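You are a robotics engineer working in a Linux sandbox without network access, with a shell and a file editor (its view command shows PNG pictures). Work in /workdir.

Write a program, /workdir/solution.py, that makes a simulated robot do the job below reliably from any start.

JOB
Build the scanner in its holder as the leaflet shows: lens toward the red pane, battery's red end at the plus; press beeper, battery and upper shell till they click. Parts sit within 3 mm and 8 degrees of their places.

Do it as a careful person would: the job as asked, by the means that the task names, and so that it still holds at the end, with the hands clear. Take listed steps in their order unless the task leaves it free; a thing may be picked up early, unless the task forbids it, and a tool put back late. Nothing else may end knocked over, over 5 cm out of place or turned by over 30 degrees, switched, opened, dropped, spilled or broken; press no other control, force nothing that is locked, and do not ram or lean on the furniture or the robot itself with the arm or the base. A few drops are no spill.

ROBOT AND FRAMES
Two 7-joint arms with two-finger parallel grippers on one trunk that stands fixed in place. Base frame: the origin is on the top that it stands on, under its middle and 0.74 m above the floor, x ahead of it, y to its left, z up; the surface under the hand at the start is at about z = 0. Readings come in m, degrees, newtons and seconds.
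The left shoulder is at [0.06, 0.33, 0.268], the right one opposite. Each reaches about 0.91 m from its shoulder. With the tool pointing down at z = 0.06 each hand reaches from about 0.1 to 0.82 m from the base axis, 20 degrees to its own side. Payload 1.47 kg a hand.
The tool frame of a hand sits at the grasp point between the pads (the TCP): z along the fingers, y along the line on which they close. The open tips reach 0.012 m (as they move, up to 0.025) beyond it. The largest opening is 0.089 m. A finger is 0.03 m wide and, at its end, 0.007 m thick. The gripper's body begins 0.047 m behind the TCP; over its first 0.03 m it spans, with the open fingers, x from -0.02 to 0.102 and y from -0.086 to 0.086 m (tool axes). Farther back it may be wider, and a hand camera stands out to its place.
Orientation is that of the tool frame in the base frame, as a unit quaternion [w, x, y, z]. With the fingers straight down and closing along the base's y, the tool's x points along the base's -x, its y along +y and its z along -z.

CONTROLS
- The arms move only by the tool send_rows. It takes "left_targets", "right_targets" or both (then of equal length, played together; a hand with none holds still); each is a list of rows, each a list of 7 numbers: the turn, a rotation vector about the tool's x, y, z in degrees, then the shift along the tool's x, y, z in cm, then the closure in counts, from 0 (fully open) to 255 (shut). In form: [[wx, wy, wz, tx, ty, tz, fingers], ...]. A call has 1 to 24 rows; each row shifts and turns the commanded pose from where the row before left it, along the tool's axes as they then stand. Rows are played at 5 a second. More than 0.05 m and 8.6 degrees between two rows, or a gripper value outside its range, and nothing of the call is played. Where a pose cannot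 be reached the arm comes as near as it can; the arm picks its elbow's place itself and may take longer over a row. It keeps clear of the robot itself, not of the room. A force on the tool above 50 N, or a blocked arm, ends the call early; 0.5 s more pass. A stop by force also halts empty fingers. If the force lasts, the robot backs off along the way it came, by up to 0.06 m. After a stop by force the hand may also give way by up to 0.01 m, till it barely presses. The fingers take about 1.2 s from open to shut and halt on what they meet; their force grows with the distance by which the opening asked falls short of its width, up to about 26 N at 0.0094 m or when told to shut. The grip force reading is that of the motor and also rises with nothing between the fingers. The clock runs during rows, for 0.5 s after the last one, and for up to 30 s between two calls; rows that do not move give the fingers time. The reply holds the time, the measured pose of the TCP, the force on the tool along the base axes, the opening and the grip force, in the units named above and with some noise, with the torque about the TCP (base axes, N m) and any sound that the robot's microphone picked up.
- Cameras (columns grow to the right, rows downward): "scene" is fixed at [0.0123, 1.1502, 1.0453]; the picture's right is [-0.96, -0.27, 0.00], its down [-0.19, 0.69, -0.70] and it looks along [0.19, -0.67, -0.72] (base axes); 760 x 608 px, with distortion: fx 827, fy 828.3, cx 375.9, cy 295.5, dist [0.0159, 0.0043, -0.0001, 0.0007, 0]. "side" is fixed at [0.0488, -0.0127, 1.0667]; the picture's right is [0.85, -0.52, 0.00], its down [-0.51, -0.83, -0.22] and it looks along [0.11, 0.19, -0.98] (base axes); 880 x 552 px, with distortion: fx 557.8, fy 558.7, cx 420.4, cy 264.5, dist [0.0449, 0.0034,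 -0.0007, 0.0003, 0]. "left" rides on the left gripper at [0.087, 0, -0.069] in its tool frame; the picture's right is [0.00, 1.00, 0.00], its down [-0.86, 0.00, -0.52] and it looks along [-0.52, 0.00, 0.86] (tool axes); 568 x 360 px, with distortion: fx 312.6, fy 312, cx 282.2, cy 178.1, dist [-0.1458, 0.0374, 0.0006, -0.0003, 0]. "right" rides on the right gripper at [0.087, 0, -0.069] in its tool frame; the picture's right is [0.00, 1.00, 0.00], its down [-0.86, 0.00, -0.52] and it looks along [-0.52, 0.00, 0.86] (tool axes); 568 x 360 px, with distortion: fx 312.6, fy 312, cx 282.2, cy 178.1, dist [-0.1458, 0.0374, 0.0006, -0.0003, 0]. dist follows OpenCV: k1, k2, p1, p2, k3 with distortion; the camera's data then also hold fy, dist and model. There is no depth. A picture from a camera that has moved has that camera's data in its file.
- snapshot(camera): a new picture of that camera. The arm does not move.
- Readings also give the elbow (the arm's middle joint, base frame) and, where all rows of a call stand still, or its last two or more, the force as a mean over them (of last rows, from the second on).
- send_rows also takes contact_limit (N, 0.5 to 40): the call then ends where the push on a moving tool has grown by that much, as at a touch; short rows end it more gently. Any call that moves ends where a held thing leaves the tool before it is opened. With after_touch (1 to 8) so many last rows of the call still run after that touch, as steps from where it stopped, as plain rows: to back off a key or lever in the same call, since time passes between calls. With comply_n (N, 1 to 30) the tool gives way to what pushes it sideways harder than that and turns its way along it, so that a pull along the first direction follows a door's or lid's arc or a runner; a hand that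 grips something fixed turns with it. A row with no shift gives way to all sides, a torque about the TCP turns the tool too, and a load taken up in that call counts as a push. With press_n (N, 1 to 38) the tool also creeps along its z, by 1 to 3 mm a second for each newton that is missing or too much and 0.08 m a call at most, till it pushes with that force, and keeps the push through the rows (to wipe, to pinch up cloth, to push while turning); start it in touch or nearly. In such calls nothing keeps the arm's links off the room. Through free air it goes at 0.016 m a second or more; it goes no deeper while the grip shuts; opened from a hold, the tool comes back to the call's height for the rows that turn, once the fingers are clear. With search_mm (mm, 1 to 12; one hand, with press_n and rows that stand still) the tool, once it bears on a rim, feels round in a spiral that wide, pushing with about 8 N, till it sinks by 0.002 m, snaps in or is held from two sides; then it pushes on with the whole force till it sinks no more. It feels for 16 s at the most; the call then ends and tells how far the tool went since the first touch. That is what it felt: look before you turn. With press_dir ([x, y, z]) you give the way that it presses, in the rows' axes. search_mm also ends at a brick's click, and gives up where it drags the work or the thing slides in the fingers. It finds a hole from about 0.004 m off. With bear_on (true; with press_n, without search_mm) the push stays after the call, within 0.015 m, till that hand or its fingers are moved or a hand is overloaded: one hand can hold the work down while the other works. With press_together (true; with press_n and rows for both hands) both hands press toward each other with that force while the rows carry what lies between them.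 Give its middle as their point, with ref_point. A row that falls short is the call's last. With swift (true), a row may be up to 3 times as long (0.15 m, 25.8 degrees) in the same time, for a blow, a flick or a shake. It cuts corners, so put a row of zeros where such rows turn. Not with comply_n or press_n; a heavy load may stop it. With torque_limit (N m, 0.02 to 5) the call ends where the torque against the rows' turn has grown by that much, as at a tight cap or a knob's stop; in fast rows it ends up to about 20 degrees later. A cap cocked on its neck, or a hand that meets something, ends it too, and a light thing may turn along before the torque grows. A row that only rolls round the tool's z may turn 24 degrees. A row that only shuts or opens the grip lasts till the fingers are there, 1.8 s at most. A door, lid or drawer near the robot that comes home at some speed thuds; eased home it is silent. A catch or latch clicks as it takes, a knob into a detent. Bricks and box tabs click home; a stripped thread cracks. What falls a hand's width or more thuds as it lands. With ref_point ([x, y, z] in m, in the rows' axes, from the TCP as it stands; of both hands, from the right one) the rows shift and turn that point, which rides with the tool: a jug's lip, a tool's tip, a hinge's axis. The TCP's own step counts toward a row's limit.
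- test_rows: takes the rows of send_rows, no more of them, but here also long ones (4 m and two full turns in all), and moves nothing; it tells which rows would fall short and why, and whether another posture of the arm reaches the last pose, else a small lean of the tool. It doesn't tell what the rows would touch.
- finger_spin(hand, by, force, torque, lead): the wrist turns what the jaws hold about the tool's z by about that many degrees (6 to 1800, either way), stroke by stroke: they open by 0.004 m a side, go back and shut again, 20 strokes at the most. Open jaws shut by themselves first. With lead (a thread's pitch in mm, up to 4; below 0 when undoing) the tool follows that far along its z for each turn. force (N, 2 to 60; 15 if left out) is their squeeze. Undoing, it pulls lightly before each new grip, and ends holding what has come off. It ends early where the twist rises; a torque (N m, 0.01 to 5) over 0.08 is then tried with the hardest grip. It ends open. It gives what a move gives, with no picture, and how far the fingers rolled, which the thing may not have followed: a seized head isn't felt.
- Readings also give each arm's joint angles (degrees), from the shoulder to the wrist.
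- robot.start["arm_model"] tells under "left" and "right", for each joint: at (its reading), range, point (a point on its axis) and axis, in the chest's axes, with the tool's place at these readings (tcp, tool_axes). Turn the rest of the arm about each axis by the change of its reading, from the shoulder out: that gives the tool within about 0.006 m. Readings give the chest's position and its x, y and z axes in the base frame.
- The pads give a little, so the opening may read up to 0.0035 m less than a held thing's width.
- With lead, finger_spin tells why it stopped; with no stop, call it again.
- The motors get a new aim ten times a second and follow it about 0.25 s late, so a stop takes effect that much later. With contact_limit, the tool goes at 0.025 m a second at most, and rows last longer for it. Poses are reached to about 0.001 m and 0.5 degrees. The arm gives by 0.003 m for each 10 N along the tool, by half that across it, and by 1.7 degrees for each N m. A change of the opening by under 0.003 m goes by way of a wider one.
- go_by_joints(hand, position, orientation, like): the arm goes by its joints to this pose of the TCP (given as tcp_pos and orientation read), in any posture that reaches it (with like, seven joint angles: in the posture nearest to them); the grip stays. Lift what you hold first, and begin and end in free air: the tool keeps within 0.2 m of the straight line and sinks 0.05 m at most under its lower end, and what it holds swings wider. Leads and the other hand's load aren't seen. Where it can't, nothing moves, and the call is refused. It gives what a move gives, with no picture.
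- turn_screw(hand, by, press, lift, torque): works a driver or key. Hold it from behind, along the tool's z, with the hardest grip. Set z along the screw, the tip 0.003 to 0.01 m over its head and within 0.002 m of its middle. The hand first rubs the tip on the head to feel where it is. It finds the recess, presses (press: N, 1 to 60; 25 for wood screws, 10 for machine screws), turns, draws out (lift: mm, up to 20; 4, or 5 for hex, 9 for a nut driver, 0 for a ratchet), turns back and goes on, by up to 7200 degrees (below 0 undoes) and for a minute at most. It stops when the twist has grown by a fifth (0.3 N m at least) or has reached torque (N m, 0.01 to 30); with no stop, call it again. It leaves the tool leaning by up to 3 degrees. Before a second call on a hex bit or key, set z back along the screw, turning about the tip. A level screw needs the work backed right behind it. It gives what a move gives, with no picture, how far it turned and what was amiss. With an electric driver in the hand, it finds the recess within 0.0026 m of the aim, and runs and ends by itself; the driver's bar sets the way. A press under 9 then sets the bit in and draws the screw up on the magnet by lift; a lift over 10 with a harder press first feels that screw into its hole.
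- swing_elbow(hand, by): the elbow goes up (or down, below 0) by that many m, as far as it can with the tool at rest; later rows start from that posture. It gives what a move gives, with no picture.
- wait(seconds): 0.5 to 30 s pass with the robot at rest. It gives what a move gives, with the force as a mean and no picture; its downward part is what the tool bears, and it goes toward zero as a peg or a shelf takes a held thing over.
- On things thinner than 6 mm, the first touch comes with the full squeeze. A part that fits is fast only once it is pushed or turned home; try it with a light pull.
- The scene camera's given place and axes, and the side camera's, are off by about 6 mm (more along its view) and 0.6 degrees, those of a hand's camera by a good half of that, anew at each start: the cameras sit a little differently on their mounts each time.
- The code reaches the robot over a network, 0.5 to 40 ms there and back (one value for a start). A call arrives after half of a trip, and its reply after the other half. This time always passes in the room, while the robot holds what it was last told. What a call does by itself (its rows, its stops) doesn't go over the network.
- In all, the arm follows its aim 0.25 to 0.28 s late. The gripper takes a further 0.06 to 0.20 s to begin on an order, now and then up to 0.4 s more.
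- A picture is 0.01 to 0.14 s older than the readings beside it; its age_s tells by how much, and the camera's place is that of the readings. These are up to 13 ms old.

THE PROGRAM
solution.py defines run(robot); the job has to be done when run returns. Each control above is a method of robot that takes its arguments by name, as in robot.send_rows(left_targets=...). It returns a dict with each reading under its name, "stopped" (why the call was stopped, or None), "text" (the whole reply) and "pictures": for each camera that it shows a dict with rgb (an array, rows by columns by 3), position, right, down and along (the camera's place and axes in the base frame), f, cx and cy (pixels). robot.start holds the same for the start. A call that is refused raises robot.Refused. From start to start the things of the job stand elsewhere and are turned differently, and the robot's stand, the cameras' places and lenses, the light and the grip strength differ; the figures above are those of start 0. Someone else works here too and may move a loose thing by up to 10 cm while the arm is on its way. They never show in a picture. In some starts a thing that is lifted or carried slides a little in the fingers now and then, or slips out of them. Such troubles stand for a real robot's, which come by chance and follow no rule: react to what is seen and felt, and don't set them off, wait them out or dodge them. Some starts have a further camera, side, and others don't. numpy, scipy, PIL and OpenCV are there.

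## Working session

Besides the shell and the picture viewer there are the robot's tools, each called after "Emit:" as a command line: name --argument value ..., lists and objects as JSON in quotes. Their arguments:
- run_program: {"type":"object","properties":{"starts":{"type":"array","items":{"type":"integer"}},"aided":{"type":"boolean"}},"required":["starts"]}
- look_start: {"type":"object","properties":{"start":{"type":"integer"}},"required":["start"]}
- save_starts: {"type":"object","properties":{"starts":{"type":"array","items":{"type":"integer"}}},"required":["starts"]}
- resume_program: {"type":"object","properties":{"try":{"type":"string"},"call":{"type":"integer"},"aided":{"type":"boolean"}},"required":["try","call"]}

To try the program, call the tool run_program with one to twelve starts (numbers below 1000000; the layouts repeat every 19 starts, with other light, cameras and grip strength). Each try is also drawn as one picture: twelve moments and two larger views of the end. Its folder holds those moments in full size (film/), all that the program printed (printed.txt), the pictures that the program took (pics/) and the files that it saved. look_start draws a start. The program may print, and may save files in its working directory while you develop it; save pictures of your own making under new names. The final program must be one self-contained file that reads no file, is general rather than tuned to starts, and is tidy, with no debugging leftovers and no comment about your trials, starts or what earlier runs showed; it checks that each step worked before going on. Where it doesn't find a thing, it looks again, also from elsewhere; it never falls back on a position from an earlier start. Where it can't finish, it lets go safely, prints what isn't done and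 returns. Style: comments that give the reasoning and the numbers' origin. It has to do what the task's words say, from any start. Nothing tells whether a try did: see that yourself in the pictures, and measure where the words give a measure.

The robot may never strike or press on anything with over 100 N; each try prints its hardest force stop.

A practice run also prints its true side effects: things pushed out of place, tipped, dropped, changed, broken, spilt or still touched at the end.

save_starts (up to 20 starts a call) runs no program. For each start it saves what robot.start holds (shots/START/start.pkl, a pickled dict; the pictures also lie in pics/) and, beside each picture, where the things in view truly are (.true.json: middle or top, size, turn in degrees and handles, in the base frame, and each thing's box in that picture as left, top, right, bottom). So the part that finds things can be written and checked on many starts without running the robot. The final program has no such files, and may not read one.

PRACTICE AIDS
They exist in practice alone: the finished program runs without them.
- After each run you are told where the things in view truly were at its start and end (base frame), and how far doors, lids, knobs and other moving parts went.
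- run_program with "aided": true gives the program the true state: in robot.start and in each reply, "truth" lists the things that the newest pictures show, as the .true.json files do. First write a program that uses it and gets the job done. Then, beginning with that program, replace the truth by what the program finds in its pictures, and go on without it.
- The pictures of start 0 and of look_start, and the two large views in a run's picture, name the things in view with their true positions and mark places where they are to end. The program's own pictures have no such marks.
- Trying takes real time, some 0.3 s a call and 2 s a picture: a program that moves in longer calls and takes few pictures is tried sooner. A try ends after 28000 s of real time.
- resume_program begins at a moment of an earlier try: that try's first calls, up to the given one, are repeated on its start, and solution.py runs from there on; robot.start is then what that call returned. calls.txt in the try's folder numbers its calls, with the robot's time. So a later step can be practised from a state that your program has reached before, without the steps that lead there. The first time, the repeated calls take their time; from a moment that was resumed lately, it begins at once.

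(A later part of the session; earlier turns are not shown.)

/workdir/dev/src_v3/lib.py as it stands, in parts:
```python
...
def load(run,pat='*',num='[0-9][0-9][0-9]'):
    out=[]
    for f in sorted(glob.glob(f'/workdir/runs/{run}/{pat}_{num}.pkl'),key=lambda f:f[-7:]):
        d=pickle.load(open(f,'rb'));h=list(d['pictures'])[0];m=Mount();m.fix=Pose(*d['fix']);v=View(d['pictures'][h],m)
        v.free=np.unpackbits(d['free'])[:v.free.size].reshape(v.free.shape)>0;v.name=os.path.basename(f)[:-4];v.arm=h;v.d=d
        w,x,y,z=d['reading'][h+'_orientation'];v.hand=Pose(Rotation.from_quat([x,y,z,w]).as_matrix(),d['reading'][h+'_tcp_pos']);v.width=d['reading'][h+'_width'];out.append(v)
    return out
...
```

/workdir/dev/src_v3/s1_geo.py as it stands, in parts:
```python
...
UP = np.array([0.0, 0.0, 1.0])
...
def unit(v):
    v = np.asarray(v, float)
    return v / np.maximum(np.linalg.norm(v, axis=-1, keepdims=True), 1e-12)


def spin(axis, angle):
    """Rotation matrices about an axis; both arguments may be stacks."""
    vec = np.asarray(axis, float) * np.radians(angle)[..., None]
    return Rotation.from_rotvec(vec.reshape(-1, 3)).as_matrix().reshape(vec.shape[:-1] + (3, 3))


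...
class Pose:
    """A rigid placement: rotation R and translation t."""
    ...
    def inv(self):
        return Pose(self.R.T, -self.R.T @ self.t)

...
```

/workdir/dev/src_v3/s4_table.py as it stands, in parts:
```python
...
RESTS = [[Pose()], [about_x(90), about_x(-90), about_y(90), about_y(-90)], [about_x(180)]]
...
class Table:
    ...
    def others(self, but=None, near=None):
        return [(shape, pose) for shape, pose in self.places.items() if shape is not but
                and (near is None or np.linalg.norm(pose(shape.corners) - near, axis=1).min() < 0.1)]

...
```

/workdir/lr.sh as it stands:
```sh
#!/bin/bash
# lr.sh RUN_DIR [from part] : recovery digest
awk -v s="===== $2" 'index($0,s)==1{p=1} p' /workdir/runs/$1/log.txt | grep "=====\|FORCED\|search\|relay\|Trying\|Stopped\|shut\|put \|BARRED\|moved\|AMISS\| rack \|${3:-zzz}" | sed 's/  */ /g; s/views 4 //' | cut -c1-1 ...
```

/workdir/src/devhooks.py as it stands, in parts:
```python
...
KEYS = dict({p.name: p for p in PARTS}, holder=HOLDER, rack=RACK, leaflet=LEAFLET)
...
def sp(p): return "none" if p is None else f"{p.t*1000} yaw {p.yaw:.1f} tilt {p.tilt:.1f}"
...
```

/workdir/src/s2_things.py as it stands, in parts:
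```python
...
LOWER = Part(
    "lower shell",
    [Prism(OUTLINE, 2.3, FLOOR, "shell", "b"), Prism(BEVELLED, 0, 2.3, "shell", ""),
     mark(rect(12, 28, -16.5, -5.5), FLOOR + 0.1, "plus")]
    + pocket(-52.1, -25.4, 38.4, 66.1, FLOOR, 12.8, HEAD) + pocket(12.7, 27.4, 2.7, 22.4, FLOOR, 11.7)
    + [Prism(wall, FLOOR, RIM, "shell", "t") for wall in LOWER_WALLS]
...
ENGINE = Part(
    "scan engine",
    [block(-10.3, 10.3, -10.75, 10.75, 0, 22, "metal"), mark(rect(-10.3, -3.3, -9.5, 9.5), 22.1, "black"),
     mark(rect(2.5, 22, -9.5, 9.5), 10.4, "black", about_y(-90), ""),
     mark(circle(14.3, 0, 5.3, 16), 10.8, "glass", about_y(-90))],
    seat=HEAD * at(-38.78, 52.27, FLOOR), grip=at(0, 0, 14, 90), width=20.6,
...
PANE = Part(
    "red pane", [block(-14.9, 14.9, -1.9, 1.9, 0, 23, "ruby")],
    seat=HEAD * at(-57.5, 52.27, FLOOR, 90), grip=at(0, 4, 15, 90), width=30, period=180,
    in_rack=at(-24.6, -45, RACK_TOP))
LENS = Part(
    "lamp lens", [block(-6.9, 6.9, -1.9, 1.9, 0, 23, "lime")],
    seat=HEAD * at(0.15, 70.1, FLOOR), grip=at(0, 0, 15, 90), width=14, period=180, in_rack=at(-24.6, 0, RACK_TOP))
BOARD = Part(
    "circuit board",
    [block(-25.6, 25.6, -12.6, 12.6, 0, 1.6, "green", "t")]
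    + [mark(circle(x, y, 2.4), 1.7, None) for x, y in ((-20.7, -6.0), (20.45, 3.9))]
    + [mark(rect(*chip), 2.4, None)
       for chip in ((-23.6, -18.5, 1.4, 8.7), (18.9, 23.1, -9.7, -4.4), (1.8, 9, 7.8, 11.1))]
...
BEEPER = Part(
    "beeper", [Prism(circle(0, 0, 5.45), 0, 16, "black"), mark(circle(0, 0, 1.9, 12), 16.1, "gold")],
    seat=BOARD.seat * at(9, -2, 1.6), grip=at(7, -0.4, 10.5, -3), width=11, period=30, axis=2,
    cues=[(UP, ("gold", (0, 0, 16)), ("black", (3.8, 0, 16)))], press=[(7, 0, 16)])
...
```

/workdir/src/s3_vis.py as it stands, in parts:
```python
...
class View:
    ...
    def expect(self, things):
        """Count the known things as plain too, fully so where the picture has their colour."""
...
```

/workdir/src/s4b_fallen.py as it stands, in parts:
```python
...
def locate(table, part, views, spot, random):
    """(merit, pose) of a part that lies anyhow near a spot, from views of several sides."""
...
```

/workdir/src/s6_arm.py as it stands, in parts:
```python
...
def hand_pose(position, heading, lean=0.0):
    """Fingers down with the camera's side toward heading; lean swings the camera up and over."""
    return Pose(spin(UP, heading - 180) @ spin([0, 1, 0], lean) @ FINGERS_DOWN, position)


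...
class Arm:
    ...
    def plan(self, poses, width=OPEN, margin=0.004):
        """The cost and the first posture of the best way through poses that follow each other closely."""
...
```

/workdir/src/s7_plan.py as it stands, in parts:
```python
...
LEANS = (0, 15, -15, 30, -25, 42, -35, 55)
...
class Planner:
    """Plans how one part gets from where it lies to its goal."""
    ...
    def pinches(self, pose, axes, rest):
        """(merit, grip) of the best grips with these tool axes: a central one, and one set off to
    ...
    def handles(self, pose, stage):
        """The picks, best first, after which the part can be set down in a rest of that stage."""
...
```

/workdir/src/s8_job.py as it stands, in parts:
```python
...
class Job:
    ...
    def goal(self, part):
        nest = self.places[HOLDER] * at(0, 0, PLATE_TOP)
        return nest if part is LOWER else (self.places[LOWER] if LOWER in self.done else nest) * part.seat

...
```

```bash
cd /workdir/src; cat lib.py; ls /workdir/runs | tail -5; /workdir/lr.sh 044_start62 beeper | cut -c1-220 | head -70; ls /workdir/runs/044_start62 | grep -i beeper | tr '\n' ' '
```

```text
import sys,glob,pickle,os,time
for f in sorted(glob.glob('/workdir/src/s[0-9]*_*.py')): exec(compile(open(f).read(),f,'exec'))
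exec(compile(open('/workdir/src/devhooks.py').read(),'devhooks','exec'))
np.set_printoptions(suppress=True,precision=2,linewidth=170)
sys.path.append('/workdir');from mont import mont
def load(run,pat='*',num='[0-9][0-9][0-9]'):
    out=[]
    for f in sorted(glob.glob(f'/workdir/runs/{run}/{pat}_{num}.pkl'),key=lambda f:f[-7:]):
        d=pickle.load(open(f,'rb'));h=list(d['pictures'])[0];m=Mount();m.fix=Pose(*d['fix']);v=View(d['pictures'][h],m)
        v.free=np.unpackbits(d['free'])[:v.free.size].reshape(v.free.shape)>0;v.name=os.path.basename(f)[:-4];v.arm=h;v.d=d
        w,x,y,z=d['reading'][h+'_orientation'];v.hand=Pose(Rotation.from_quat([x,y,z,w]).as_matrix(),d['reading'][h+'_tcp_pos']);v.width=d['reading'][h+'_width'];out.append(v)
    return out
def tpose(t): return Pose.flat(*t['centre'][:2],t['centre'][2]-t['size'][2]/2,t['yaw'])
def draw(items,view,scale=2,g=0.6,crop=None,others=()):
    im=cv2.resize((255*(view.rgb[...,::-1]/255.)**g).astype(np.uint8),None,fx=scale,fy=scale,interpolation=cv2.INTER_CUBIC);U=[]
    for shape,pose in items:
        keep=shape.visible(pose,view,others);uv=(view.project(pose(shape.points[keep]))+.5)*scale-.5;U.append(uv)
        for u in uv: cv2.circle(im,(int(u[0]*16),int(u[1]*16)),10,(255,0,255),-1,cv2.LINE_AA,4)
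    if crop:
        U=np.vstack(U);c=(U.min(0)+U.max(0))/2 if len(U) else np.array([284,180])*scale
        im=cv2.getRectSubPix(im,(int(crop[0]*scale),int(crop[1]*scale)),(int(c[0])+.5,int(c[1])+.5))
    return im
SH={'lower scanner shell':LOWER,'upper scanner shell':UPPER,'scan engine':ENGINE,'green circuit board':BOARD,'black beeper':BEEPER,'white trigger switch':SWITCH,'orange trigger':TRIGGER,'small parts rack':RACK,'leaflet':LEAFLET,'red scanner pane':PANE,'green lamp lens':LENS,'charging contact plate':CONTACT,'blue battery':BATTERY}
NAME={v:k for k,v in SH.items()}
041_start59
042_start59
043_start59
044_start61
044_start62
===== beeper call 453 clock 753.2 cpu 159
 shut 11.0 of 11.0 [ 0.14 -0.72 0.68] False
 FORCED DROP h share 0.99 lean 10 at [287.8 9. 124.4]
Trying again: the beeper slipped out of the fingers.
 search beeper at [283.5 22.5 24.5] views 7 1.21 [288.56 21.85 21.23] yaw -15.2 tilt 46.2 <err [ 0.95 -0.63 -0.2 ] yaw -3.2 tilt 46>
 relay right 0.3 w 10.9 [276.65 25.08 53.59] yaw 158.2 tilt 180.0 -> 0.3 [290. -90. 0.] yaw 120.0 tilt 0.0
 shut 10.9 of 10.9 [-0.4 -0.46 0.61] False
Trying again: the beeper slipped out of the fingers.
 search beeper at [304.5 334. 14. ] 0.54 [289.37 354.82 27.43] yaw 119.8 tilt 126.5 <err [ 26.58 317.21 -4.36] yaw -6.2 tilt 47>
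 search beeper at [276.34 22.64 20. ] views 7 0.58 [273.04 36.08 35.16] yaw 90.2 tilt 128.2 <err [ 7.06 -2.25 3.18] yaw -5.8 tilt 47>
 search beeper at [175. 43.5 21. ] views 7 0.78 [174.3 48.46 28.1 ] yaw 90.0 tilt 180.0 <err [-91.7 16.46 -6.95] yaw -6.0 tilt 47>
 stock rack 1.51 [ 149.56 -138.94 -0. ] yaw 104.7 tilt 0.0 <err [ 0.56 0.06 -0. ] yaw -179.3 tilt 0>
 search beeper at [175. 15.5 21. ] views 7 0.69 [172.78 12.88 29.73] yaw -159.0 tilt 162.5 <err [-90.96 -18.25 -4.95] yaw -15.0 tilt 47>
 search beeper at [266. 43.5 21. ] views 7 0.98 [264.18 25.92 21.09] yaw -101.5 tilt 46.9 <err [-0.65 -0.32 -0.41] yaw 12.5 tilt 47>
 search beeper at [332.5 78.5 21. ] views 7 0.55 [333.41 81.22 35.51] yaw -162.6 tilt 161.1 <err [69.91 50. 0.89] yaw 11.4 tilt 47>
 search beeper at [392. 379.5 17.5] 0.48 [386.77 383.28 17.52] yaw -87.6 tilt 126.1 <err [120.5 357.78 -14.22] yaw -3.6 tilt 47>
Trying again: neither arm can take the beeper where it lies.
 search beeper at [273. 323.5 10.5] 0.52 [270.52 342.83 30.25] yaw 107.4 tilt 162.5 <err [ 5.25 308.52 -4.43] yaw 11.4 tilt 47>
 search beeper at [264.18 25.92 20. ] views 7 0.62 [274.29 21.77 27.46] yaw -60.7 tilt 78.0 <err [ 4.43 -3.37 2.13] yaw -6.7 tilt 47>
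 stock rack 1.48 [ 150.34 -139.29 -0. ] yaw 104.7 tilt 0.0 <err [ 1.34 -0.29 -0. ] yaw -179.3 tilt 0>
 search beeper at [175. 43.5 21. ] views 7 0.79 [174.42 48.44 28.1 ] yaw 0.0 tilt 180.0 <err [-91.58 16.44 -6.95] yaw -6.0 tilt 47>
 search beeper at [178.5 15.5 21. ] views 7 0.66 [174.58 12.82 28.1 ] yaw 116.6 tilt 180.0 <err [-91.42 -19.18 -6.95] yaw -9.4 tilt 47>
 search beeper at [388.5 393.5 3.5] 0.41 [386.99 383.49 22.4 ] yaw 84.1 tilt 142.4 <err [120.48 346.6 -10.97] yaw -11.9 tilt 47>
 search beeper at [385. 439. 17.5] 0.54 [386.96 414.87 5.45] yaw -67.5 tilt 90.0 <err [117.88 390.31 -21.55] yaw -13.5 tilt 47>
Trying again: the beeper was not found.
 search beeper at [280. 323.5 14. ] 0.54 [270.99 341.48 30.64] yaw 105.3 tilt 170.6 <err [ 5.33 308.21 -4.3 ] yaw 9.3 tilt 47>
 search beeper at [264.18 25.92 20. ] views 7 0.96 [266.15 25.93 20.86] yaw -91.5 tilt 45.0 <err [ 0.29 -0.38 -0.45] yaw -7.5 tilt 47>
 search beeper at [287. 40. 21.] views 7 0.54 [280.27 33.77 28.45] yaw -157.9 tilt 137.1 <err [19.34 3.83 -4.45] yaw -13.9 tilt 47>
 stock rack 1.49 [ 148.86 -139.35 -0. ] yaw 104.7 tilt 0.0 <err [-0.14 -0.35 -0. ] yaw -179.3 tilt 0>
 search beeper at [178.5 43.5 21. ] views 7 0.67 [175.05 45.69 31.29] yaw 152.4 tilt 175.7 <err [-90.42 13.41 -3.73] yaw -3.6 tilt 47>
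 search beeper at [178.5 15.5 21. ] views 7 0.64 [174.29 12.07 29.62] yaw -85.1 tilt 167.4 <err [-91.86 -18.18 -5.24] yaw -1.1 tilt 47>
 search beeper at [388.5 393.5 7. ] 0.41 [375.67 384.73 22.26] yaw -173.6 tilt 105.6 <err [117.37 353.59 -6.9 ] yaw 0.4 tilt 47>
 search beeper at [385. 432. 17.5] 0.52 [380.77 429.94 5.45] yaw 96.7 tilt 90.0 <err [115.7 389.95 -21.55] yaw 0.7 tilt 47>
Trying again: neither arm can take the beeper where it lies.
 search beeper at [280. 323.5 14. ] 0.57 [277.77 344.27 30.3 ] yaw 120.7 tilt 169.5 <err [ 12.52 311. -4.62] yaw -5.3 tilt 47>
 search beeper at [266.15 25.93 20. ] views 7 0.95 [264.08 25.69 21.19] yaw -102.1 tilt 47.2 <err [-0.68 -0.53 -0.35] yaw 11.9 tilt 47>
 search beeper at [287. 40. 21.] views 7 0.53 [276.76 26.38 31.74] yaw -144.2 tilt 131.4 <err [15.66 -2.09 -0.59] yaw -0.2 tilt 47>
 stock rack 1.48 [ 149.76 -139.39 -0. ] yaw 104.6 tilt 0.0 <err [ 0.76 -0.39 -0. ] yaw -179.4 tilt 0>
 search beeper at [178.5 43.5 21. ] views 7 0.79 [174.3 48.19 28.1 ] yaw 63.4 tilt 180.0 <err [-91.7 16.19 -6.95] yaw -2.6 tilt 47>
 search beeper at [178.5 15.5 21. ] views 7 0.70 [176.93 15.5 32.34] yaw 56.6 tilt 166.1 <err [-90.13 -18.12 -2.47] yaw -9.4 tilt 47>
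 search beeper at [332.5 78.5 21. ] views 7 0.47 [335.83 83.34 27.92] yaw 75.1 tilt 80.1 <err [67.79 43.68 2.31] yaw 9.1 tilt 47>
 search beeper at [388.5 404. 17.5] 0.45 [387.45 395.2 8.74] yaw 6.5 tilt 76.5 <err [113.67 362.31 -16.39] yaw 0.5 tilt 47>
Stopped: neither arm can take the beeper where it lies.
beeper_127.pkl beeper_128.pkl beeper_129.pkl beeper_130.pkl beeper_131.pkl beeper_132.pkl beeper_133.pkl beeper_134.pkl beeper_135.pkl beeper_136.pkl beeper_137.pkl beeper_138.pkl beeper_139.pkl beeper_140.pkl beeper_141.pkl beeper_142.pkl beeper_143.pkl beeper_144.pkl beeper_145.pkl beeper_146.pkl beeper_147.pkl beeper_148.pkl beeper_149.pkl beeper_150.pkl beeper_151.pkl beeper_152.pkl beeper_153.pkl beeper_154.pkl beeper_155.pkl beeper_156.pkl beeper_157.pkl beeper_158.pkl beeper_159.pkl beeper_160.pkl beeper_161.pkl beeper_162.pkl beeper_163.pkl beeper_164.pkl beeper_165.pkl beeper_166.pkl beeper_167.pkl beeper_168.pkl beeper_169.pkl beeper_170.pkl beeper_171.pkl beeper_172.pkl beeper_173.pkl beeper_174.pkl beeper_175.pkl beeper_176.pkl beeper_177.pkl beeper_178.pkl beeper_179.pkl beeper_180.pkl beeper_181.pkl beeper_182.pkl beeper_183.pkl beeper_184.pkl beeper_185.pkl beeper_186.pkl beeper_187.pkl beeper_188.pkl beeper_189.pkl beeper_190.pkl beeper_191.pkl beeper_192.pkl beeper_193.pkl beeper_194.pkl beeper_195.pkl beeper_196.pkl beeper_197.pkl beeper_198.pkl beeper_199.pkl beeper_200.pkl beeper_201.pkl beeper_202.pkl beeper_203.pkl beeper_204.pkl beeper_205.pkl beeper_206.pkl beeper_207.pkl beeper_208.pkl beeper_209.pkl beeper_210.pkl beeper_211.pkl beeper_212.pkl beeper_213.pkl beeper_214.pkl beeper_215.pkl beeper_216.pkl beeper_217.pkl beeper_218.pkl beeper_219.pkl beeper_220.pkl beeper_221.pkl beeper_222.pkl beeper_223.pkl beeper_224.pkl beeper_225.pkl beeper_226.pkl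 beeper_227.pkl beeper_228.pkl beeper_229.pkl beeper_230.pkl beeper_231.pkl beeper_232.pkl beeper_233.pkl beeper_234.pkl beeper_235.pkl beeper_236.pkl beeper_237.pkl beeper_238.pkl beeper_239.pkl beeper_240.pkl beeper_241.pkl beeper_242.pkl beeper_243.pkl beeper_244.pkl beeper_245.pkl beeper_246.pkl beeper_247.pkl beeper_248.pkl beeper_249.pkl beeper_250.pkl beeper_251.pkl beeper_252.pkl beeper_253.pkl beeper_254.pkl beeper_255.pkl beeper_256.pkl beeper_257.pkl beeper_258.pkl beeper_259.pkl beeper_260.pkl beeper_261.pkl beeper_262.pkl beeper_263.pkl beeper_264.pkl beeper_265.pkl beeper_266.pkl beeper_267.pkl beeper_268.pkl beeper_269.pkl beeper_270.pkl beeper_271.pkl beeper_272.pkl beeper_273.pkl beeper_274.pkl beeper_275.pkl beeper_276.pkl beeper_277.pkl beeper_278.pkl beeper_279.pkl beeper_280.pkl beeper_281.pkl beeper_282.pkl beeper_283.pkl beeper_284.pkl beeper_285.pkl beeper_286.pkl beeper_287.pkl beeper_288.pkl beeper_289.pkl beeper_290.pkl beeper_291.pkl beeper_292.pkl beeper_293.pkl beeper_294.pkl beeper_295.pkl beeper_296.pkl beeper_297.pkl beeper_298.pkl beeper_299.pkl beeper_300.pkl beeper_301.pkl beeper_302.pkl beeper_303.pkl beeper_304.pkl beeper_305.pkl beeper_306.pkl 
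```

```bash
cd /workdir/src; cat s6_arm.py
```

```text
FINGERS_DOWN = np.diag([-1.0, 1.0, -1.0])
# The gripper, measured: its opening (mm) at each closure, and how far the tips then reach beyond
# the TCP, from touching the table.
COUNTS = (250, 225, 210, 190, 170, 150, 100, 0)
OPENINGS = (1.7, 10.4, 15.9, 22.7, 29.8, 36.8, 54.0, 88.8)
TIP_REACH = (24.7, 25.0, 25.2, 25.3, 25.1, 24.6, 22.5, 12.5)
OPEN, SHUT = 0.0888, 255
TRAVEL_HEIGHT = 0.125  # of the TCP: a held part then clears the finished scanner by 4 cm
BENDS = (0.008, 0.033)  # the heights at which the way out from a grip bends
# Balls that wrap the gripper: x, y, z in the tool frame and radius. The last three stand for the
# camera, its bracket and the box opposite it.
HAND_BALLS = np.array([(0, 0, -0.20, 0.042), (0, 0, -0.155, 0.042), (0, 0.02, -0.11, 0.04),
                       (0, -0.02, -0.11, 0.04), (0, 0.03, -0.07, 0.026), (0, -0.03, -0.07, 0.026),
                       (0.09, 0, -0.078, 0.024), (0.058, 0, -0.11, 0.02), (-0.052, 0, -0.11, 0.028)])
# The same for the robot's own stand at the base origin: foot, bracket and the pole that leans back.
STAND_BALLS = np.array([(0, 0, 0.02, 0.045), (0, 0, 0.06, 0.04)]
                       + [(x, 0, 0.095, 0.028) for x in (0.035, 0, -0.04, -0.07)]
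                       + [(-0.01 - 0.2 * (z - 0.1), 0, z, 0.018) for z in np.arange(0.13, 0.9, 0.03)])
STILL = np.zeros(6)


class Dropped(Failed):
    """The held part has left the fingers."""


class Blocked(Failed):
    """An arm did not get to where it was sent."""


def tip_reach(width):
    return float(np.interp(width / MM, OPENINGS, TIP_REACH)) * MM


def hand_pose(position, heading, lean=0.0):
    """Fingers down with the camera's side toward heading; lean swings the camera up and over."""
    return Pose(spin(UP, heading - 180) @ spin([0, 1, 0], lean) @ FINGERS_DOWN, position)


def backed_off(hand, height):
    """The hand so much higher on its way out: up along the pads' faces out of a slot, then a little
    back along the fingers, which keeps a leaning hand off what it leans away from, then straight up."""
    y = hand.R[:, 1]
    slant = -y[:2] * y[2] / (1 - y[2] ** 2) * min(height, BENDS[0])
    return hand.shifted(np.r_[slant - hand.R[:2, 2] * (np.clip(height, *BENDS) - BENDS[0]), height])


def above(hand):
    return backed_off(hand, TRAVEL_HEIGHT - hand.t[2])


def finger_boxes(width):
    """(low, high) corners, in the tool frame, of boxes that wrap both fingers: pad, rib and linkage."""
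    tip = tip_reach(width) / MM
    spans = [(15.5, 0, 7.5, 0, 45), (15, 0, 14, 15, 50), (20, 2, 24, 32, 70), (20, 10, 50, 47, 70)]
    return [(np.array([(-x, y0, tip - z1), (x, y1, tip - z0)]) * MM + (0, width / 2, 0)) * (1, side, 1)
            for x, y0, y1, z0, z1 in spans for side in (1, -1)]


def lowest_tip(hand, width):
    return min(hand(box_points(box, (2, 2, 2)))[:, 2].min() for box in finger_boxes(width)[:2])


def hand_gap(relief, pose, width):
    """How far fingers and gripper stay above the things on the table."""
    fingers = np.vstack([box_points(box, (17, 6, 8)) for box in finger_boxes(width)])
    bottoms = [pose(ball[:3]) + ball[3] * np.c_[circle(0, 0, 0.6, 8), np.full(8, -1.0)] for ball in HAND_BALLS]
    return relief.gap(np.vstack([pose(fingers), *bottoms])).min()


class Arm:
    """One arm. rest is its posture while the other works; load is the part in its fingers."""

    def __init__(self, cell, name):
        start = cell.reading
        self.cell, self.name, self.mount = cell, name, Mount()
        self.kin = kin = Kinematics(start["arm_model"][name], np.array(start["chest position"]), start["chest axes"])
        self.side = np.sign(kin.shoulder[1])
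        self.closure, self.rest, self.load = 0, self.q, None
        self.barred = []  # poses that looked good but were out of reach or gave no hold
        self.hand_in_camera = View(start["pictures"][name], self.mount).given.inv() * self.pose
        S, E, W, a = kin.shoulder, kin.points[3], kin.points[4], kin.axes
        upper, fore = unit(kin.points[2] - S), a[4] * np.sign(a[4] @ (E - W))
        # (link, middle, radius) of the balls that wrap the arm, sized from the pictures:
        # 0-5 column and shoulder, 6-10 upper arm and elbow, 11-14 forearm, 15-17 wrist.
        self.balls = [(0, S - UP * d, 0.05) for d in (0.06, 0.11, 0.16, 0.207)]
        self.balls += [(0, S + a[1] * d, 0.055) for d in (-0.045, 0.045)]
        self.balls += [(1, S + upper * d, 0.05) for d in (0.08, 0.15, 0.22)]
        self.balls += [(2, E + a[3] * d, 0.055) for d in (-0.04, 0.04)]
        self.balls += [(4, W + fore * d, 0.05) for d in (0.28, 0.21, 0.14, 0.07)]
        self.balls += [(5, W + a[5] * d, 0.045) for d in (-0.025, 0.025)]
        self.balls += [(6, kin.tcp - kin.tool[:, 2] * 0.25, 0.045)]

    def read(self, what):
        return self.cell.reading[f"{self.name}_{what}"]

    @property
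    def q(self):
        return np.array(self.read("joint angles"), float)

    @property
    def pose(self):
        w, x, y, z = self.read("orientation")
        return Pose(Rotation.from_quat([x, y, z, w]).as_matrix(), self.read("tcp_pos"))

    @property
    def width(self):
        return self.read("width")

    @property
    def other(self):
        return next(arm for arm in self.cell.arms if arm is not self)

    # Planning

    def body(self, q, width=OPEN):
        """Middles and radii of the balls round arm (0-17), hand (18-26) and fingers (27-32)."""
        links = self.kin.links(q)
        arm = [apply(links[k][0], c) + links[k][1] for k, c, _ in self.balls]
        fingers = [(0, s * (width / 2 + out), z, r) for s in (1, -1)
                   for out, z, r in ((0.017, -0.04, 0.024), (0, -0.005, 0.018), (0, 0.017, 0.018))]
        hand = np.vstack([HAND_BALLS, fingers])
        R, t = links[6]
        tool = [apply(R, self.kin.tool @ c + self.kin.tcp) + t for c in hand[:, :3]]
        return np.stack(arm + tool, -2), np.r_[[r for _, _, r in self.balls], hand[:, 3]]

    def clearance(self, q, width):
        """The least gap to the room, the stand, the resting other arm and itself, for each posture."""
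        c, r = self.body(q, width)
        other, other_radii = self.other.body(self.other.rest)

        def gap(own, middles, radii):
            return np.linalg.norm(c[:, own, None] - middles, axis=-1) - r[own, None] - radii

        # The robot refuses to come nearer to itself than 38 mm (other arm) and 24 mm (own column) by
        # these balls, as test_rows shows; to the camera and the fingers it allows a little less.
        moving, wrist, hand = slice(6, None), slice(15, None), slice(18, None)
        spared = np.r_[np.zeros(24), np.full(3, 0.018), np.full(6, 0.008)]
        gaps = [gap(moving, other, other_radii + 0.038) + spared[moving, None],
                gap(moving, STAND_BALLS[:, :3], STAND_BALLS[:, 3]),
                gap(wrist, c[:, None, :8], r[:8] + 0.024) + spared[wrist, None],
                gap(hand, c[:, None, 11:13], r[11:13]),
                c[:, 6:18, 2] - r[6:18] - 0.03,
                c[:, 18:27, 2] - r[18:27] - 0.004,
                self.cell.table.distance(c[:, moving]) - r[moving]]
        return np.min([g.reshape(len(c), -1).min(1) for g in gaps], 0)

    def strain(self, q):
        """How poor a posture is for straight moves: near a joint's end, or near a singular one."""
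        spare = np.minimum(q - self.kin.low, self.kin.high - q)
        cost = (np.clip(1 - spare / (30, 30, 30, 14, 20, 20, 30), 0, 1) ** 2).sum(1) * 6
        cost += 6 * np.clip(1 - abs(q[:, 5]) / 28, 0, 1) ** 2 + 3 * np.clip(1 - q[:, 3] / 45, 0, 1) ** 2
        return cost + (q[:, 2] / 70) ** 2  # a swung elbow is kept for places that need it

    def postures(self, pose, width, margin):
        """The postures for a pose that are clear by a margin, and their costs."""
        q = self.kin.inverse(pose.t, pose.R)
        q = q[(abs(q[:, 2]) < 120) & (q[:, 5] > 10)]
        if not len(q):
            return q, np.zeros(0)
        room = self.clearance(q, width)
        cost = self.strain(q) + 2 * np.clip(1 - room / 0.03, 0, 1) ** 2
        return q[room > margin], cost[room > margin]

    def plan(self, poses, width=OPEN, margin=0.004):
        """The cost and the first posture of the best way through poses that follow each other closely."""
        q, cost = self.postures(poses[-1], width, margin)
        for pose in poses[-2::-1]:
            if len(q):
                before, own = self.postures(pose, width, margin)
                jump = abs(before[:, None] - q).max(2)
                q, cost = before, own + np.where(jump < 50, cost + (jump / 50) ** 2, np.inf).min(1)
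        barred = any(np.less(poses[i].gap(pose), (0.005, 8)).all() for pose in self.barred for i in (0, -1))
        if barred or not np.isfinite(cost).any():
            return np.inf, None
        return cost.min() / len(poses), q[cost.argmin()]

    def viewpoints(self, spot, count, height, lean):
        """Poses at that height from which the camera looks at a spot, from up to so many sides."""
        camera, found = self.hand_in_camera.inv(), []
        for side in bearing(spot - self.kin.shoulder) + (np.arange(count) - (count - 1) / 2) * 360 / count:
            for more, turn in itertools.product((0, 15, 30), (0, 15, -15, 30, -30)):
                hand = hand_pose((0, 0, height), side + turn, lean + more)
                eye, axis = hand(camera.t), hand.R @ camera.R[:, 2]
                hand = hand.shifted(spot - eye - axis * (spot[2] - eye[2]) / axis[2])
                if self.plan([hand], margin=0.02)[0] < 5:
                    found.append(hand)
                    break
        # Going round from the nearer end saves the wrist a whole turn.
        return min(found, found[::-1], key=lambda poses: len(poses) and poses[0].gap(self.pose)[1])

    def is_clear(self, a, b):
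        """Whether the straight way between two postures keeps off everything."""
        q = np.linspace(a, b, int(abs(b - a).max() / 4) + 3)
        room, height = self.clearance(q, self.width), self.kin.forward(q)[0][:, 2]
        # Ends that are tight themselves may be left and reached as tightly.
        inward = np.minimum(np.linalg.norm(q - a, axis=1), np.linalg.norm(q - b, axis=1))
        need = np.minimum(min(room[0], room[-1]) - 0.003 + inward * 0.0005, 0.02)
        return bool(np.all(room >= need) and height.min() >= min(height[0], height[-1], TRAVEL_HEIGHT) - 0.012)

    def route(self, goal):
        """Postures that lead to the goal: straight if that is clear, else by random detours."""
        start = self.q
        if self.is_clear(start, goal):
            return [goal]
        spread = np.maximum(abs(goal - start) * 0.3, (25, 20, 15, 25, 20, 25, 30))
        vias = (start + goal) / 2 + self.cell.random.normal(size=(400, 7)) * spread
        vias = vias[np.all((vias > self.kin.low + 5) & (vias < self.kin.high - 5), 1)]
        vias = vias[(self.clearance(vias, self.width) > 0.03) & (self.kin.forward(vias)[0][:, 2] > TRAVEL_HEIGHT)]
        vias = sorted(vias, key=lambda v: np.linalg.norm(v - start) + np.linalg.norm(v - goal))
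        outward, inward = [], []
        for via in vias[:150]:
            out, back = self.is_clear(start, via), self.is_clear(via, goal)
            if out and back:
                return [via, goal]
            outward += [via] * out
            inward += [via] * back
        for a in outward[:12]:
            for b in inward[:12]:
                if self.is_clear(a, b):
                    return [a, b, goal]
        raise Blocked(f"the {self.name} arm finds no clear way")

    # Moving

    def call(self, control, **arguments):
        """Send a control; returns why it stopped early, if it did."""
        stopped = self.cell.call(control, **arguments)["stopped"] or ""
        if self.load and "left the tool" in stopped:
            self.cell.call("wait", seconds=1.5)  # the fingers close if they really are empty
        if self.load and self.width < 2.5 * MM:
            part, self.load = self.load.part, None
            self.cell.table.lose(part, self.pose(UP * 0.025))
            raise Dropped(f"the {part.name} slipped out of the fingers")
        return stopped

    def go_by_joints(self, q, pose=None):
        """One joint move, split where the tool would swing wide, so the robot takes it as planned."""
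        way = self.kin.forward(np.linspace(self.q, q, 9))[0]
        if np.linalg.norm(way - np.linspace(way[0], way[-1], 9), axis=1).max() > 0.15:
            self.go_by_joints((self.q + q) / 2)
            return self.go_by_joints(q, pose)
        pose = pose or Pose(*self.kin.forward(q)[::-1])
        x, y, z, w = Rotation.from_matrix(pose.R).as_quat()
        try:
            self.call("go_by_joints", hand=self.name, position=pose.t.tolist(), orientation=[w, x, y, z],
                      like=q.tolist())
        except self.cell.robot.Refused:
            note("      REFUSED", self.q, q, str(__import__("sys").exc_info()[1])[:150])
            # Rows can trace the same way; only the elbow is then left to the robot.
            for p, R in zip(*self.kin.forward(np.linspace(self.q, q, int(abs(q - self.q).max() / 25) + 2)[1:-1])):
                self.move(Pose(R, p), step=0.04, settle=0)
            self.move(pose, step=0.04)
        if self.pose.gap(pose)[0] > 0.01:
            raise Blocked(f"the {self.name} arm was stopped on its way")

    def travel(self, pose, q=None):
        """Go to a pose in free air, with the other arm out of the way."""
        if q is None:
            q = self.plan([pose], self.width)[1]
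        if q is None:
            raise Blocked(f"the {self.name} arm cannot get there")
        self.other.park()
        self.rise()
        try:
            for via in self.route(q)[:-1]:
                self.go_by_joints(via)
            self.go_by_joints(q, pose)
        except Blocked:
            self.barred.append(pose)
            raise

    def park(self):
        if not self.is_parked():
            self.rise()
            for via in self.route(self.rest):
                self.go_by_joints(via)
            self.rest = self.q

    def is_parked(self):
        return abs(self.q - self.rest).max() < 10

    def rise(self, height=TRAVEL_HEIGHT):
        climb = height - self.pose.t[2]
        if climb > 0.01:
            bends = [backed_off(self.pose, h) for h in BENDS if h < climb]
            # At the end of the arm's range, a good half of the height will do.
            self.move(backed_off(self.pose, climb), by=bends, settle=0, short_by=0.4 * height)

    def targets(self, rows):
        return {self.name + "_targets": [[*map(float, row), self.closure] for row in rows]}

    def send(self, rows, **options):
        return self.call("send_rows", **self.targets(rows), **options)

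    def check_way(self, target):
        """Ask the robot about the way down to a target, since its own limits are known only roughly."""
        rows = self.rows_through([backed_off(target, h) for h in BENDS[::-1]] + [target], 0.012)
        answer = self.cell.robot.test_rows(**self.targets(rows))["text"]
        if "fall short" in answer:
            self.barred.append(target)
            note("      BARRED", answer)
            raise Blocked(f"the {self.name} arm cannot reach down there")

    def rows_to(self, start, target, step, most=23):
        """Equal rows along the straight way between two poses."""
        distance, angle = start.gap(target)
        count = int(np.clip(np.ceil(max(distance / step, angle / 7)), 1, most))
        turn = Rotation.from_matrix(start.R.T @ target.R).as_rotvec() / count
        shift = start.R.T @ (target.t - start.t) / count
        return [np.r_[np.degrees(turn), 100 * Rotation.from_rotvec(-k * turn).apply(shift)] for k in range(count)]

    def rows_through(self, poses, step):
        return [row for a, b in zip([self.pose, *poses], poses) for row in self.rows_to(a, b, step, 18)]

    def move(self, target, step=0.025, settle=1, by=(), short_by=0.01):
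        """A straight move in free air, or one by way of some near poses; settle adds still rows so
        that the arm has arrived on return."""
        for _ in range(3):
            stopped = self.send(self.rows_through([*by, target], step) + [STILL] * settle)
            # A move away from something that was pressed first takes the strain off the arm, and it
            # can count as losing that thing, which ends the call.
            if self.pose.gap(target)[0] < 4 * MM or (stopped and "left the tool" not in stopped):
                break
            by = ()
        if self.pose.gap(target)[0] > short_by:
            raise Blocked(f"the {self.name} arm was stopped on its way")

    def align(self, target):
        """Move, then correct once: the joints' friction leaves up to 1 mm after each move."""
        self.move(target)
        if self.pose.gap(target)[0] > 0.6 * MM:
            self.move(Pose(target.R, (self.pose.t + target.t) / 2))

    def feel(self, target, limit, step=0.0015):
        """Move gently toward a target; tells whether something stopped the hand by that force."""
        return "force" in self.send(self.rows_to(self.pose, target, step), contact_limit=limit)

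    def push(self, force):
        """Push straight down till that force is met. The arm gives by 0.3 mm a newton on the way."""
        return self.feel(self.pose.raised(-(4 + 0.35 * force) * MM), force, step=0.001 if force > 14 else 0.0015)

    def set_fingers(self, closure):
        self.closure = int(round(closure))
        self.send([STILL] * 2)

    def open_to(self, width):
        self.load = None
        self.set_fingers(np.interp(width / MM, OPENINGS, COUNTS))

    def look(self):
        """A picture from the hand's camera, with the robot itself masked out."""
        view = View(self.cell.call("snapshot", camera=self.name)["pictures"][self.name], self.mount)
        view.hand, view.posture = view.given * self.hand_in_camera, self.q
        for box in finger_boxes(self.width):
            view.cover(view.hand(box_points(box, (2, 2, 2))))
        balls = [STAND_BALLS] + [np.c_[arm.body(arm.q)][:18 if arm is self else None] for arm in self.cell.arms]
        for *middle, radius in np.vstack(balls):
            view.cover_ball(middle, radius + 0.004)
        return view

    def look_from(self, poses, postures=()):
        """Pictures from those poses that the arm gets to, with the empty fingers wide open and so out of the way."""
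        views = []
        for pose, q in itertools.zip_longest(poses, postures):
            with contextlib.suppress(Blocked):
                self.travel(pose, q)
                if self.closure:
                    self.set_fingers(0)
                views.append(self.look())
        note(f"      look {len(views)} of {len(poses)}") if len(views) < len(poses) else None
        return views


class Cell:
    """The robot with its newest readings, and its table."""

    def __init__(self, robot):
        self.robot, self.reading = robot, dict(robot.start)
        self.part, self.clicked = None, set()  # the part being worked on, and those heard to click
        self.random = np.random.default_rng(0)
        self.table = Table()
        self.arms = [Arm(self, "left"), Arm(self, "right")]
        # The flanges that hold stand and arms to the table, and the plugs behind the arms.
        fixed = [Prism(circle(0, 0, 50), 0, 15)]
        for x, y, _ in (arm.kin.shoulder / MM for arm in self.arms):
            fixed += [Prism(circle(x, y, 64), 0, 15), block(x - 115, x, y - 30, y + 30, 0, 65, None)]
        self.table.places[Shape(fixed, spacing=50)] = Pose()

    def call(self, control, **arguments):
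        reply = getattr(self.robot, control)(**arguments)
        self.reading.update(reply)
        if re.search("heard.*(snap|click)", reply["text"]):
            self.clicked.add(self.part)
        return reply
```

```bash
cd /workdir; grep -n "search beeper at \[266\.\|pic 1[5-7][0-9] " runs/044_start62/log.txt | cut -c1-120 | head -50; cat dev/show.py
```

```text
385:      pic 150 call 524
386:      pic 151 call 527
387:      pic 152 call 529
391:      pic 153 call 532
392:      pic 154 call 534
393:      pic 155 call 536
394:      pic 156 call 538
398:      pic 157 call 540
399:      pic 158 call 542
400:      pic 159 call 544
401:      pic 160 call 546
406:      pic 161 call 551
407:      pic 162 call 553
408:      pic 163 call 555
409:      pic 164 call 557
410:      pic 165 call 560
411:      pic 166 call 562
412:      pic 167 call 564
413:      pic 168 call 566
420:      pic 169 call 568
421:      pic 170 call 570
422:      pic 171 call 572
423:      pic 172 call 574
427:      pic 173 call 576
428:      pic 174 call 578
429:      pic 175 call 580
430:      pic 176 call 582
433:   search beeper at [266.   43.5  21. ] views 7 0.98 [264.18  25.92  21.09] yaw -101.5 tilt 46.9 <err [-0.65 -0.32 -
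434:      pic 177 call 584
435:      pic 178 call 586
436:      pic 179 call 588
608:   search beeper at [266.15  25.93  20.  ] views 7 0.95 [264.08  25.69  21.19] yaw -102.1 tilt 47.2 <err [-0.68 -0.5
import sys,pickle,glob,cv2,numpy as np
sys.path.append('/workdir');from mont import mont
# show.py run cols scale gamma crop(x0,x1,y0,y1) numbers...
run=glob.glob(f'/workdir/runs/{sys.argv[1]}*')[0];cols=int(sys.argv[2]);sc=float(sys.argv[3]);g=float(sys.argv[4]);x0,x1,y0,y1=map(int,sys.argv[5].split(','));ims=[]
for n in sys.argv[6:]:
    for f in sorted(glob.glob(f'{run}/*_{int(n):03d}.pkl') if n.isdigit() else glob.glob(f'{run}/{n}_*.pkl')):
        p=list(pickle.load(open(f,'rb'))['pictures'].values())[0]
        im=cv2.resize((255*(p['rgb'][y0:y1,x0:x1,::-1]/255.)**g).astype(np.uint8),None,fx=sc,fy=sc,interpolation=cv2.INTER_CUBIC)
        cv2.putText(im,f.split('/')[-1][:-4],(5,15),0,0.5,(0,255,255),1);ims.append(im)
mont(ims,'/tmp/a.png',cols)
```

```bash
cd /workdir; python3 dev/show.py 044_start62 2 2.5 0.6 164,404,80,280 173 174 175 176
```

```text
(no output)
```

View /tmp/a.png

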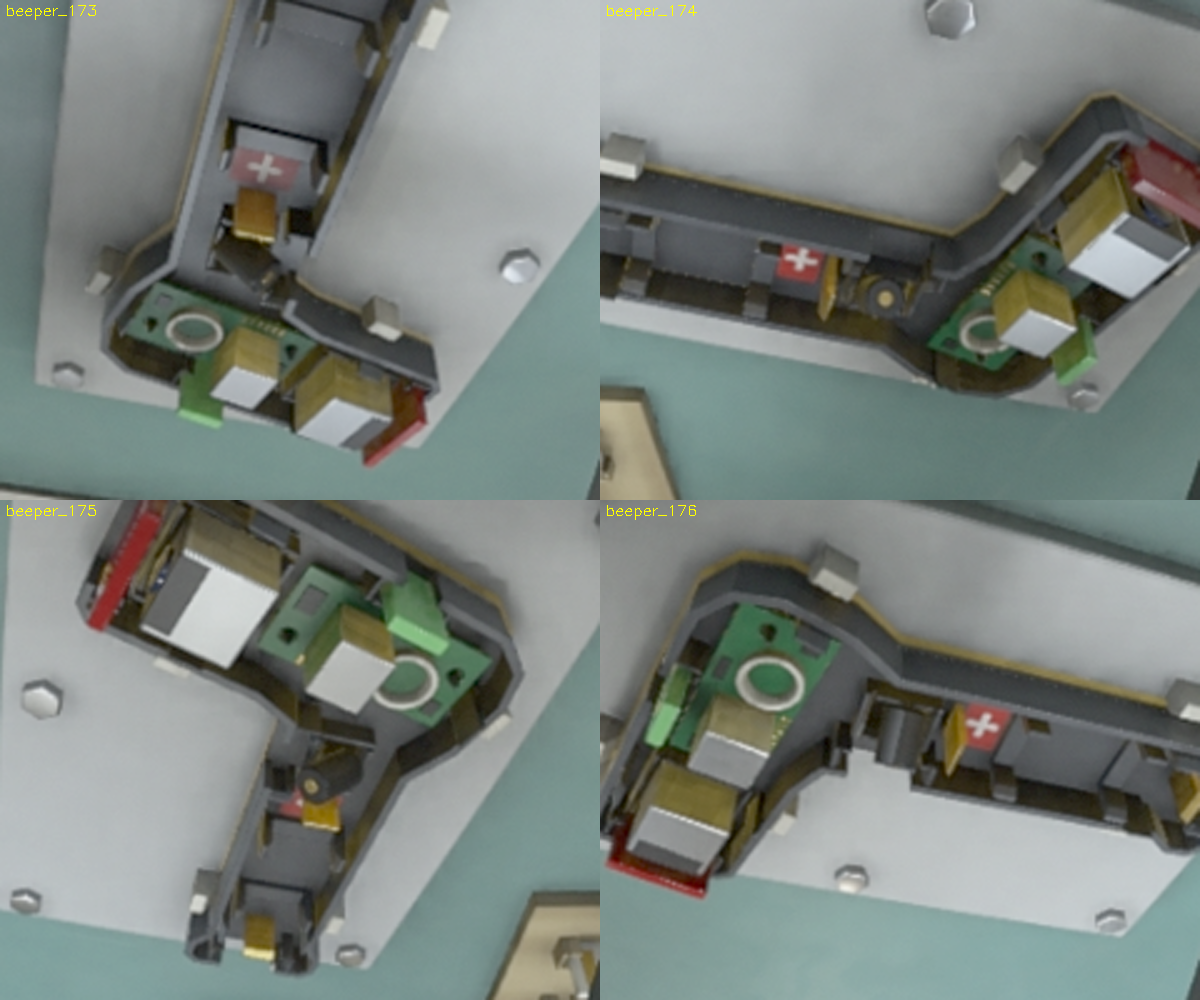

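```bash
cd /workdir/src; cat > t41.py <<'E'
from lib import *
import lib
lib.note=lambda *a:None
class R:
    Refused=KeyError
    def __init__(s,n): s.start=pickle.load(open(f'/workdir/shots/{n}/start.pkl','rb'))
V=load('044_start62','*','17[3-6]');d=V[0].d
job=Job(R(62%19))
for a in job.arms: a.rest=a.plan([hand_pose((0.26,0.53*a.side,0.25),45*a.side)])[1]
job.places.update({KEYS[n]:Pose(*p) for n,p in d['places'].items()});job.table.mat=d['mat'];job.done|={LOWER,ENGINE,PANE,LENS,BOARD}
spot=np.array([.266,.0335,.024])
for v in V: v.expect(job.table.others())
m,pose=locate(job.table,BEEPER,V,spot,np.random.default_rng(0));print(m,sp(pose),sp(job.places[LOWER].inv()*pose),pose(BEEPER.corners)[:,2].max())
pickle.dump((pose.R,pose.t),open('/tmp/pose.pk','wb'))
pl=Planner(job.cell,BEEPER,job.goal(BEEPER))
for st in range(3): print(st,len(pl.handles(pose,st)))
for y in np.vstack([pose.R.T,-pose.R.T]):
    if abs(y[2])>0.75: continue
    z=unit(y*y[2]-UP)
    for lean in LEANS:
        axes=pose.R.T@np.c_[np.cross(y,z),y,z]@spin([0,1,0],lean)
        print(y,lean,[[round(m,1) for m,g in pl.pinches(pose,axes,rest)] for s in RESTS for rest in s if abs(rest.R[2]@axes[:,1])<0.1])
E
python3 t41.py 2>&1 | tail -60; sed -n 1,200p t32.py
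```

```text
0.6308114039799082 [266.4   29.27  37.56] yaw 158.2 tilt 133.2 [20.38 11.08 25.56] yaw -111.8 tilt 133.2 0.04153622745642573
0 0
1 22
2 20
[ 0.64 -0.25  0.73] 0 [[], [], [], []]
[ 0.64 -0.25  0.73] 15 [[], [], [], []]
[ 0.64 -0.25  0.73] -15 [[], [], [], []]
[ 0.64 -0.25  0.73] 30 [[], [np.float64(15.8)], [], [np.float64(24.0)]]
[ 0.64 -0.25  0.73] -25 [[], [], [], []]
[ 0.64 -0.25  0.73] 42 [[], [], [], []]
[ 0.64 -0.25  0.73] -35 [[], [], [], []]
[ 0.64 -0.25  0.73] 55 [[], [], [], [np.float64(6.5)]]
[-0.37 -0.93  0.  ] 0 [[], [], [np.float64(33.0)], [np.float64(28.8)]]
[-0.37 -0.93  0.  ] 15 [[], [], [np.float64(31.7), np.float64(26.0)], [np.float64(32.0), np.float64(26.4), np.float64(26.0)]]
[-0.37 -0.93  0.  ] -15 [[], [], [np.float64(32.5), np.float64(19.8)], []]
[-0.37 -0.93  0.  ] 30 [[], [], [np.float64(28.6), np.float64(16.9)], [np.float64(33.5), np.float64(22.7)]]
[-0.37 -0.93  0.  ] -25 [[], [], [np.float64(33.0)], []]
[-0.37 -0.93  0.  ] 42 [[], [], [], [np.float64(33.9)]]
[-0.37 -0.93  0.  ] -35 [[], [], [np.float64(33.7), np.float64(26.1)], []]
[-0.37 -0.93  0.  ] 55 [[], [], [], [np.float64(34.0)]]
[ 0.68 -0.27 -0.68] 0 [[], [], [], []]
[ 0.68 -0.27 -0.68] 15 [[], [], [], []]
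[ 0.68 -0.27 -0.68] -15 [[], [], [], []]
[ 0.68 -0.27 -0.68] 30 [[], [], [], []]
[ 0.68 -0.27 -0.68] -25 [[], [], [], []]
[ 0.68 -0.27 -0.68] 42 [[], [], [], []]
[ 0.68 -0.27 -0.68] -35 [[], [], [], [np.float64(13.3)]]
[ 0.68 -0.27 -0.68] 55 [[], [], [], [np.float64(8.7)]]
[-0.64  0.25 -0.73] 0 [[], [], [], []]
[-0.64  0.25 -0.73] 15 [[], [], [], []]
[-0.64  0.25 -0.73] -15 [[], [], [], []]
[-0.64  0.25 -0.73] 30 [[], [], [], []]
[-0.64  0.25 -0.73] -25 [[], [], [], [np.float64(15.6)]]
[-0.64  0.25 -0.73] 42 [[], [], [], []]
[-0.64  0.25 -0.73] -35 [[], [], [], []]
[-0.64  0.25 -0.73] 55 [[], [], [], []]
[ 0.37  0.93 -0.  ] 0 [[], [], [np.float64(31.5)], [np.float64(32.6)]]
[ 0.37  0.93 -0.  ] 15 [[], [], [np.float64(32.5), np.float64(19.8)], [np.float64(31.0)]]
[ 0.37  0.93 -0.  ] -15 [[], [], [np.float64(26.6), np.float64(19.6)], [np.float64(32.0), np.float64(26.0), np.float64(26.4)]]
[ 0.37  0.93 -0.  ] 30 [[], [], [np.float64(33.0)], []]
[ 0.37  0.93 -0.  ] -25 [[], [], [], [np.float64(33.2), np.float64(23.8)]]
[ 0.37  0.93 -0.  ] 42 [[], [], [np.float64(34.0)], []]
[ 0.37  0.93 -0.  ] -35 [[], [], [], [np.float64(33.3), np.float64(22.6)]]
[ 0.37  0.93 -0.  ] 55 [[], [], [np.float64(33.6)], []]
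[-0.68  0.27  0.68] 0 [[], [], [], []]
[-0.68  0.27  0.68] 15 [[], [], [], []]
[-0.68  0.27  0.68] -15 [[], [], [], []]
[-0.68  0.27  0.68] 30 [[], [], [], []]
[-0.68  0.27  0.68] -25 [[], [], [], []]
[-0.68  0.27  0.68] 42 [[], [], [], [np.float64(12.6)]]
[-0.68  0.27  0.68] -35 [[], [], [], []]
[-0.68  0.27  0.68] 55 [[], [], [], [np.float64(8.5), np.float64(6.0)]]
from lib import *
import lib,json
lib.note=lambda *a:None
class R:
    Refused=KeyError
    def __init__(s,n): s.start=pickle.load(open(f'/workdir/shots/{n}/start.pkl','rb'))
HY={0:250,6:250,16:250,18:250,3:-50,9:-50,11:0}
def truth(n):
    T={}
    for f in glob.glob(f'/workdir/shots/{n}/pics/*.true.json'):
        d=json.load(open(f));d=d if isinstance(d,list) else d.get('things',d)
        for t in d: T[t['name']]=t
    return T
def scene(n,part):
    job=Job(R(n));T=truth(n)
    for a in job.arms: a.rest=a.plan([hand_pose((0.26,0.53*a.side,0.25),45*a.side)])[1]
    P=job.places
    for k,t in T.items():
        if k in SH: P[SH[k]]=tpose(t)*(at(0,-96.5) if k=='leaflet' else Pose());
    for s in list(P):
        if s in SH.values(): P[s]=Pose.flat(*P[s].t[:2],0,P[s].yaw)
    for p in PARTS:
        if p.in_rack: P[p]=P[RACK]*p.in_rack
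    hy=HY.get(n,50);P[HOLDER]=at(306,hy,0,-90);far=0.675 if n in(5,10,11,15) else 0.73
    job.table.mat=np.array([(far-.815,hy/1000-.68),(far,hy/1000+.68)])
    for p in PARTS[:PARTS.index(part)]: P[p]=job.goal(p);job.done.add(p)
    return job
def scatter(job,part,rng):
    a=job.places.pop(part).t;b=job.goal(part).t;rel=Relief(job.table.others(part),0)
    while True:
        xy=a+(b-a)*rng.random()+rng.normal(size=3)*.05
        rests=[r for st in RESTS for r in st];area=np.array([part.size.prod()/(part.size@abs(r.R[2])) for r in rests])**2
        rest=rests[rng.choice(6,p=area/area.sum())]
        if part is BOARD: rest=[Pose(),Pose(),about_y(150),about_x(180),about_x(108)][rng.integers(5)]
        pose=Pose.flat(0,0,0,rng.uniform(0,360))*rest;pose=pose.shifted(xy-pose(part.middle))
        pose=standing(part,pose,job.table.floor(xy))
        if rel.gap(pose(part.points)).min()>-.0003 and job.table.distance(pose(part.points)).min()>0.002 and job.table.inset(xy)>.05: return part.unrolled(pose)
if __name__=='__main__':
    ims=[];tot=Counter();bad=Counter()
    for seed in range(int(sys.argv[1]),int(sys.argv[2])):
        rng=np.random.default_rng(seed);n=seed%19;part=PARTS[1:10][seed%9]
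        job=scene(n,part);pose=job.places[part]=scatter(job,part,rng);t0=time.time()
        pl=Planner(job.cell,part,job.goal(part));poses=[pose]+[part.turned(pose,about_x(180).R)]*(part in(PANE,LENS))
        ok=any(pl.direct(p) or pl.relay(p) for p in poses);tot[part.name]+=1
        if not ok:
            bad[part.name]+=1;m=pose(part.middle)
            near=sorted((np.linalg.norm(q(s.points)[:,None,:2]-pose(part.corners)[:,:2],axis=2).min(),getattr(s,'name',{HOLDER:'holder',RACK:'rack',LEAFLET:'leaflet'}.get(s,'fixed'))) for s,q in job.table.others(part) if s is not HOLDER)
            print(seed,n,part.name,np.round(m*1000),f'yaw {pose.yaw:.0f} tilt {pose.tilt:.0f} {time.time()-t0:.0f}s',[(k,round(d*1000)) for d,k in near[:2]],flush=True)
    print(tot,bad)
```

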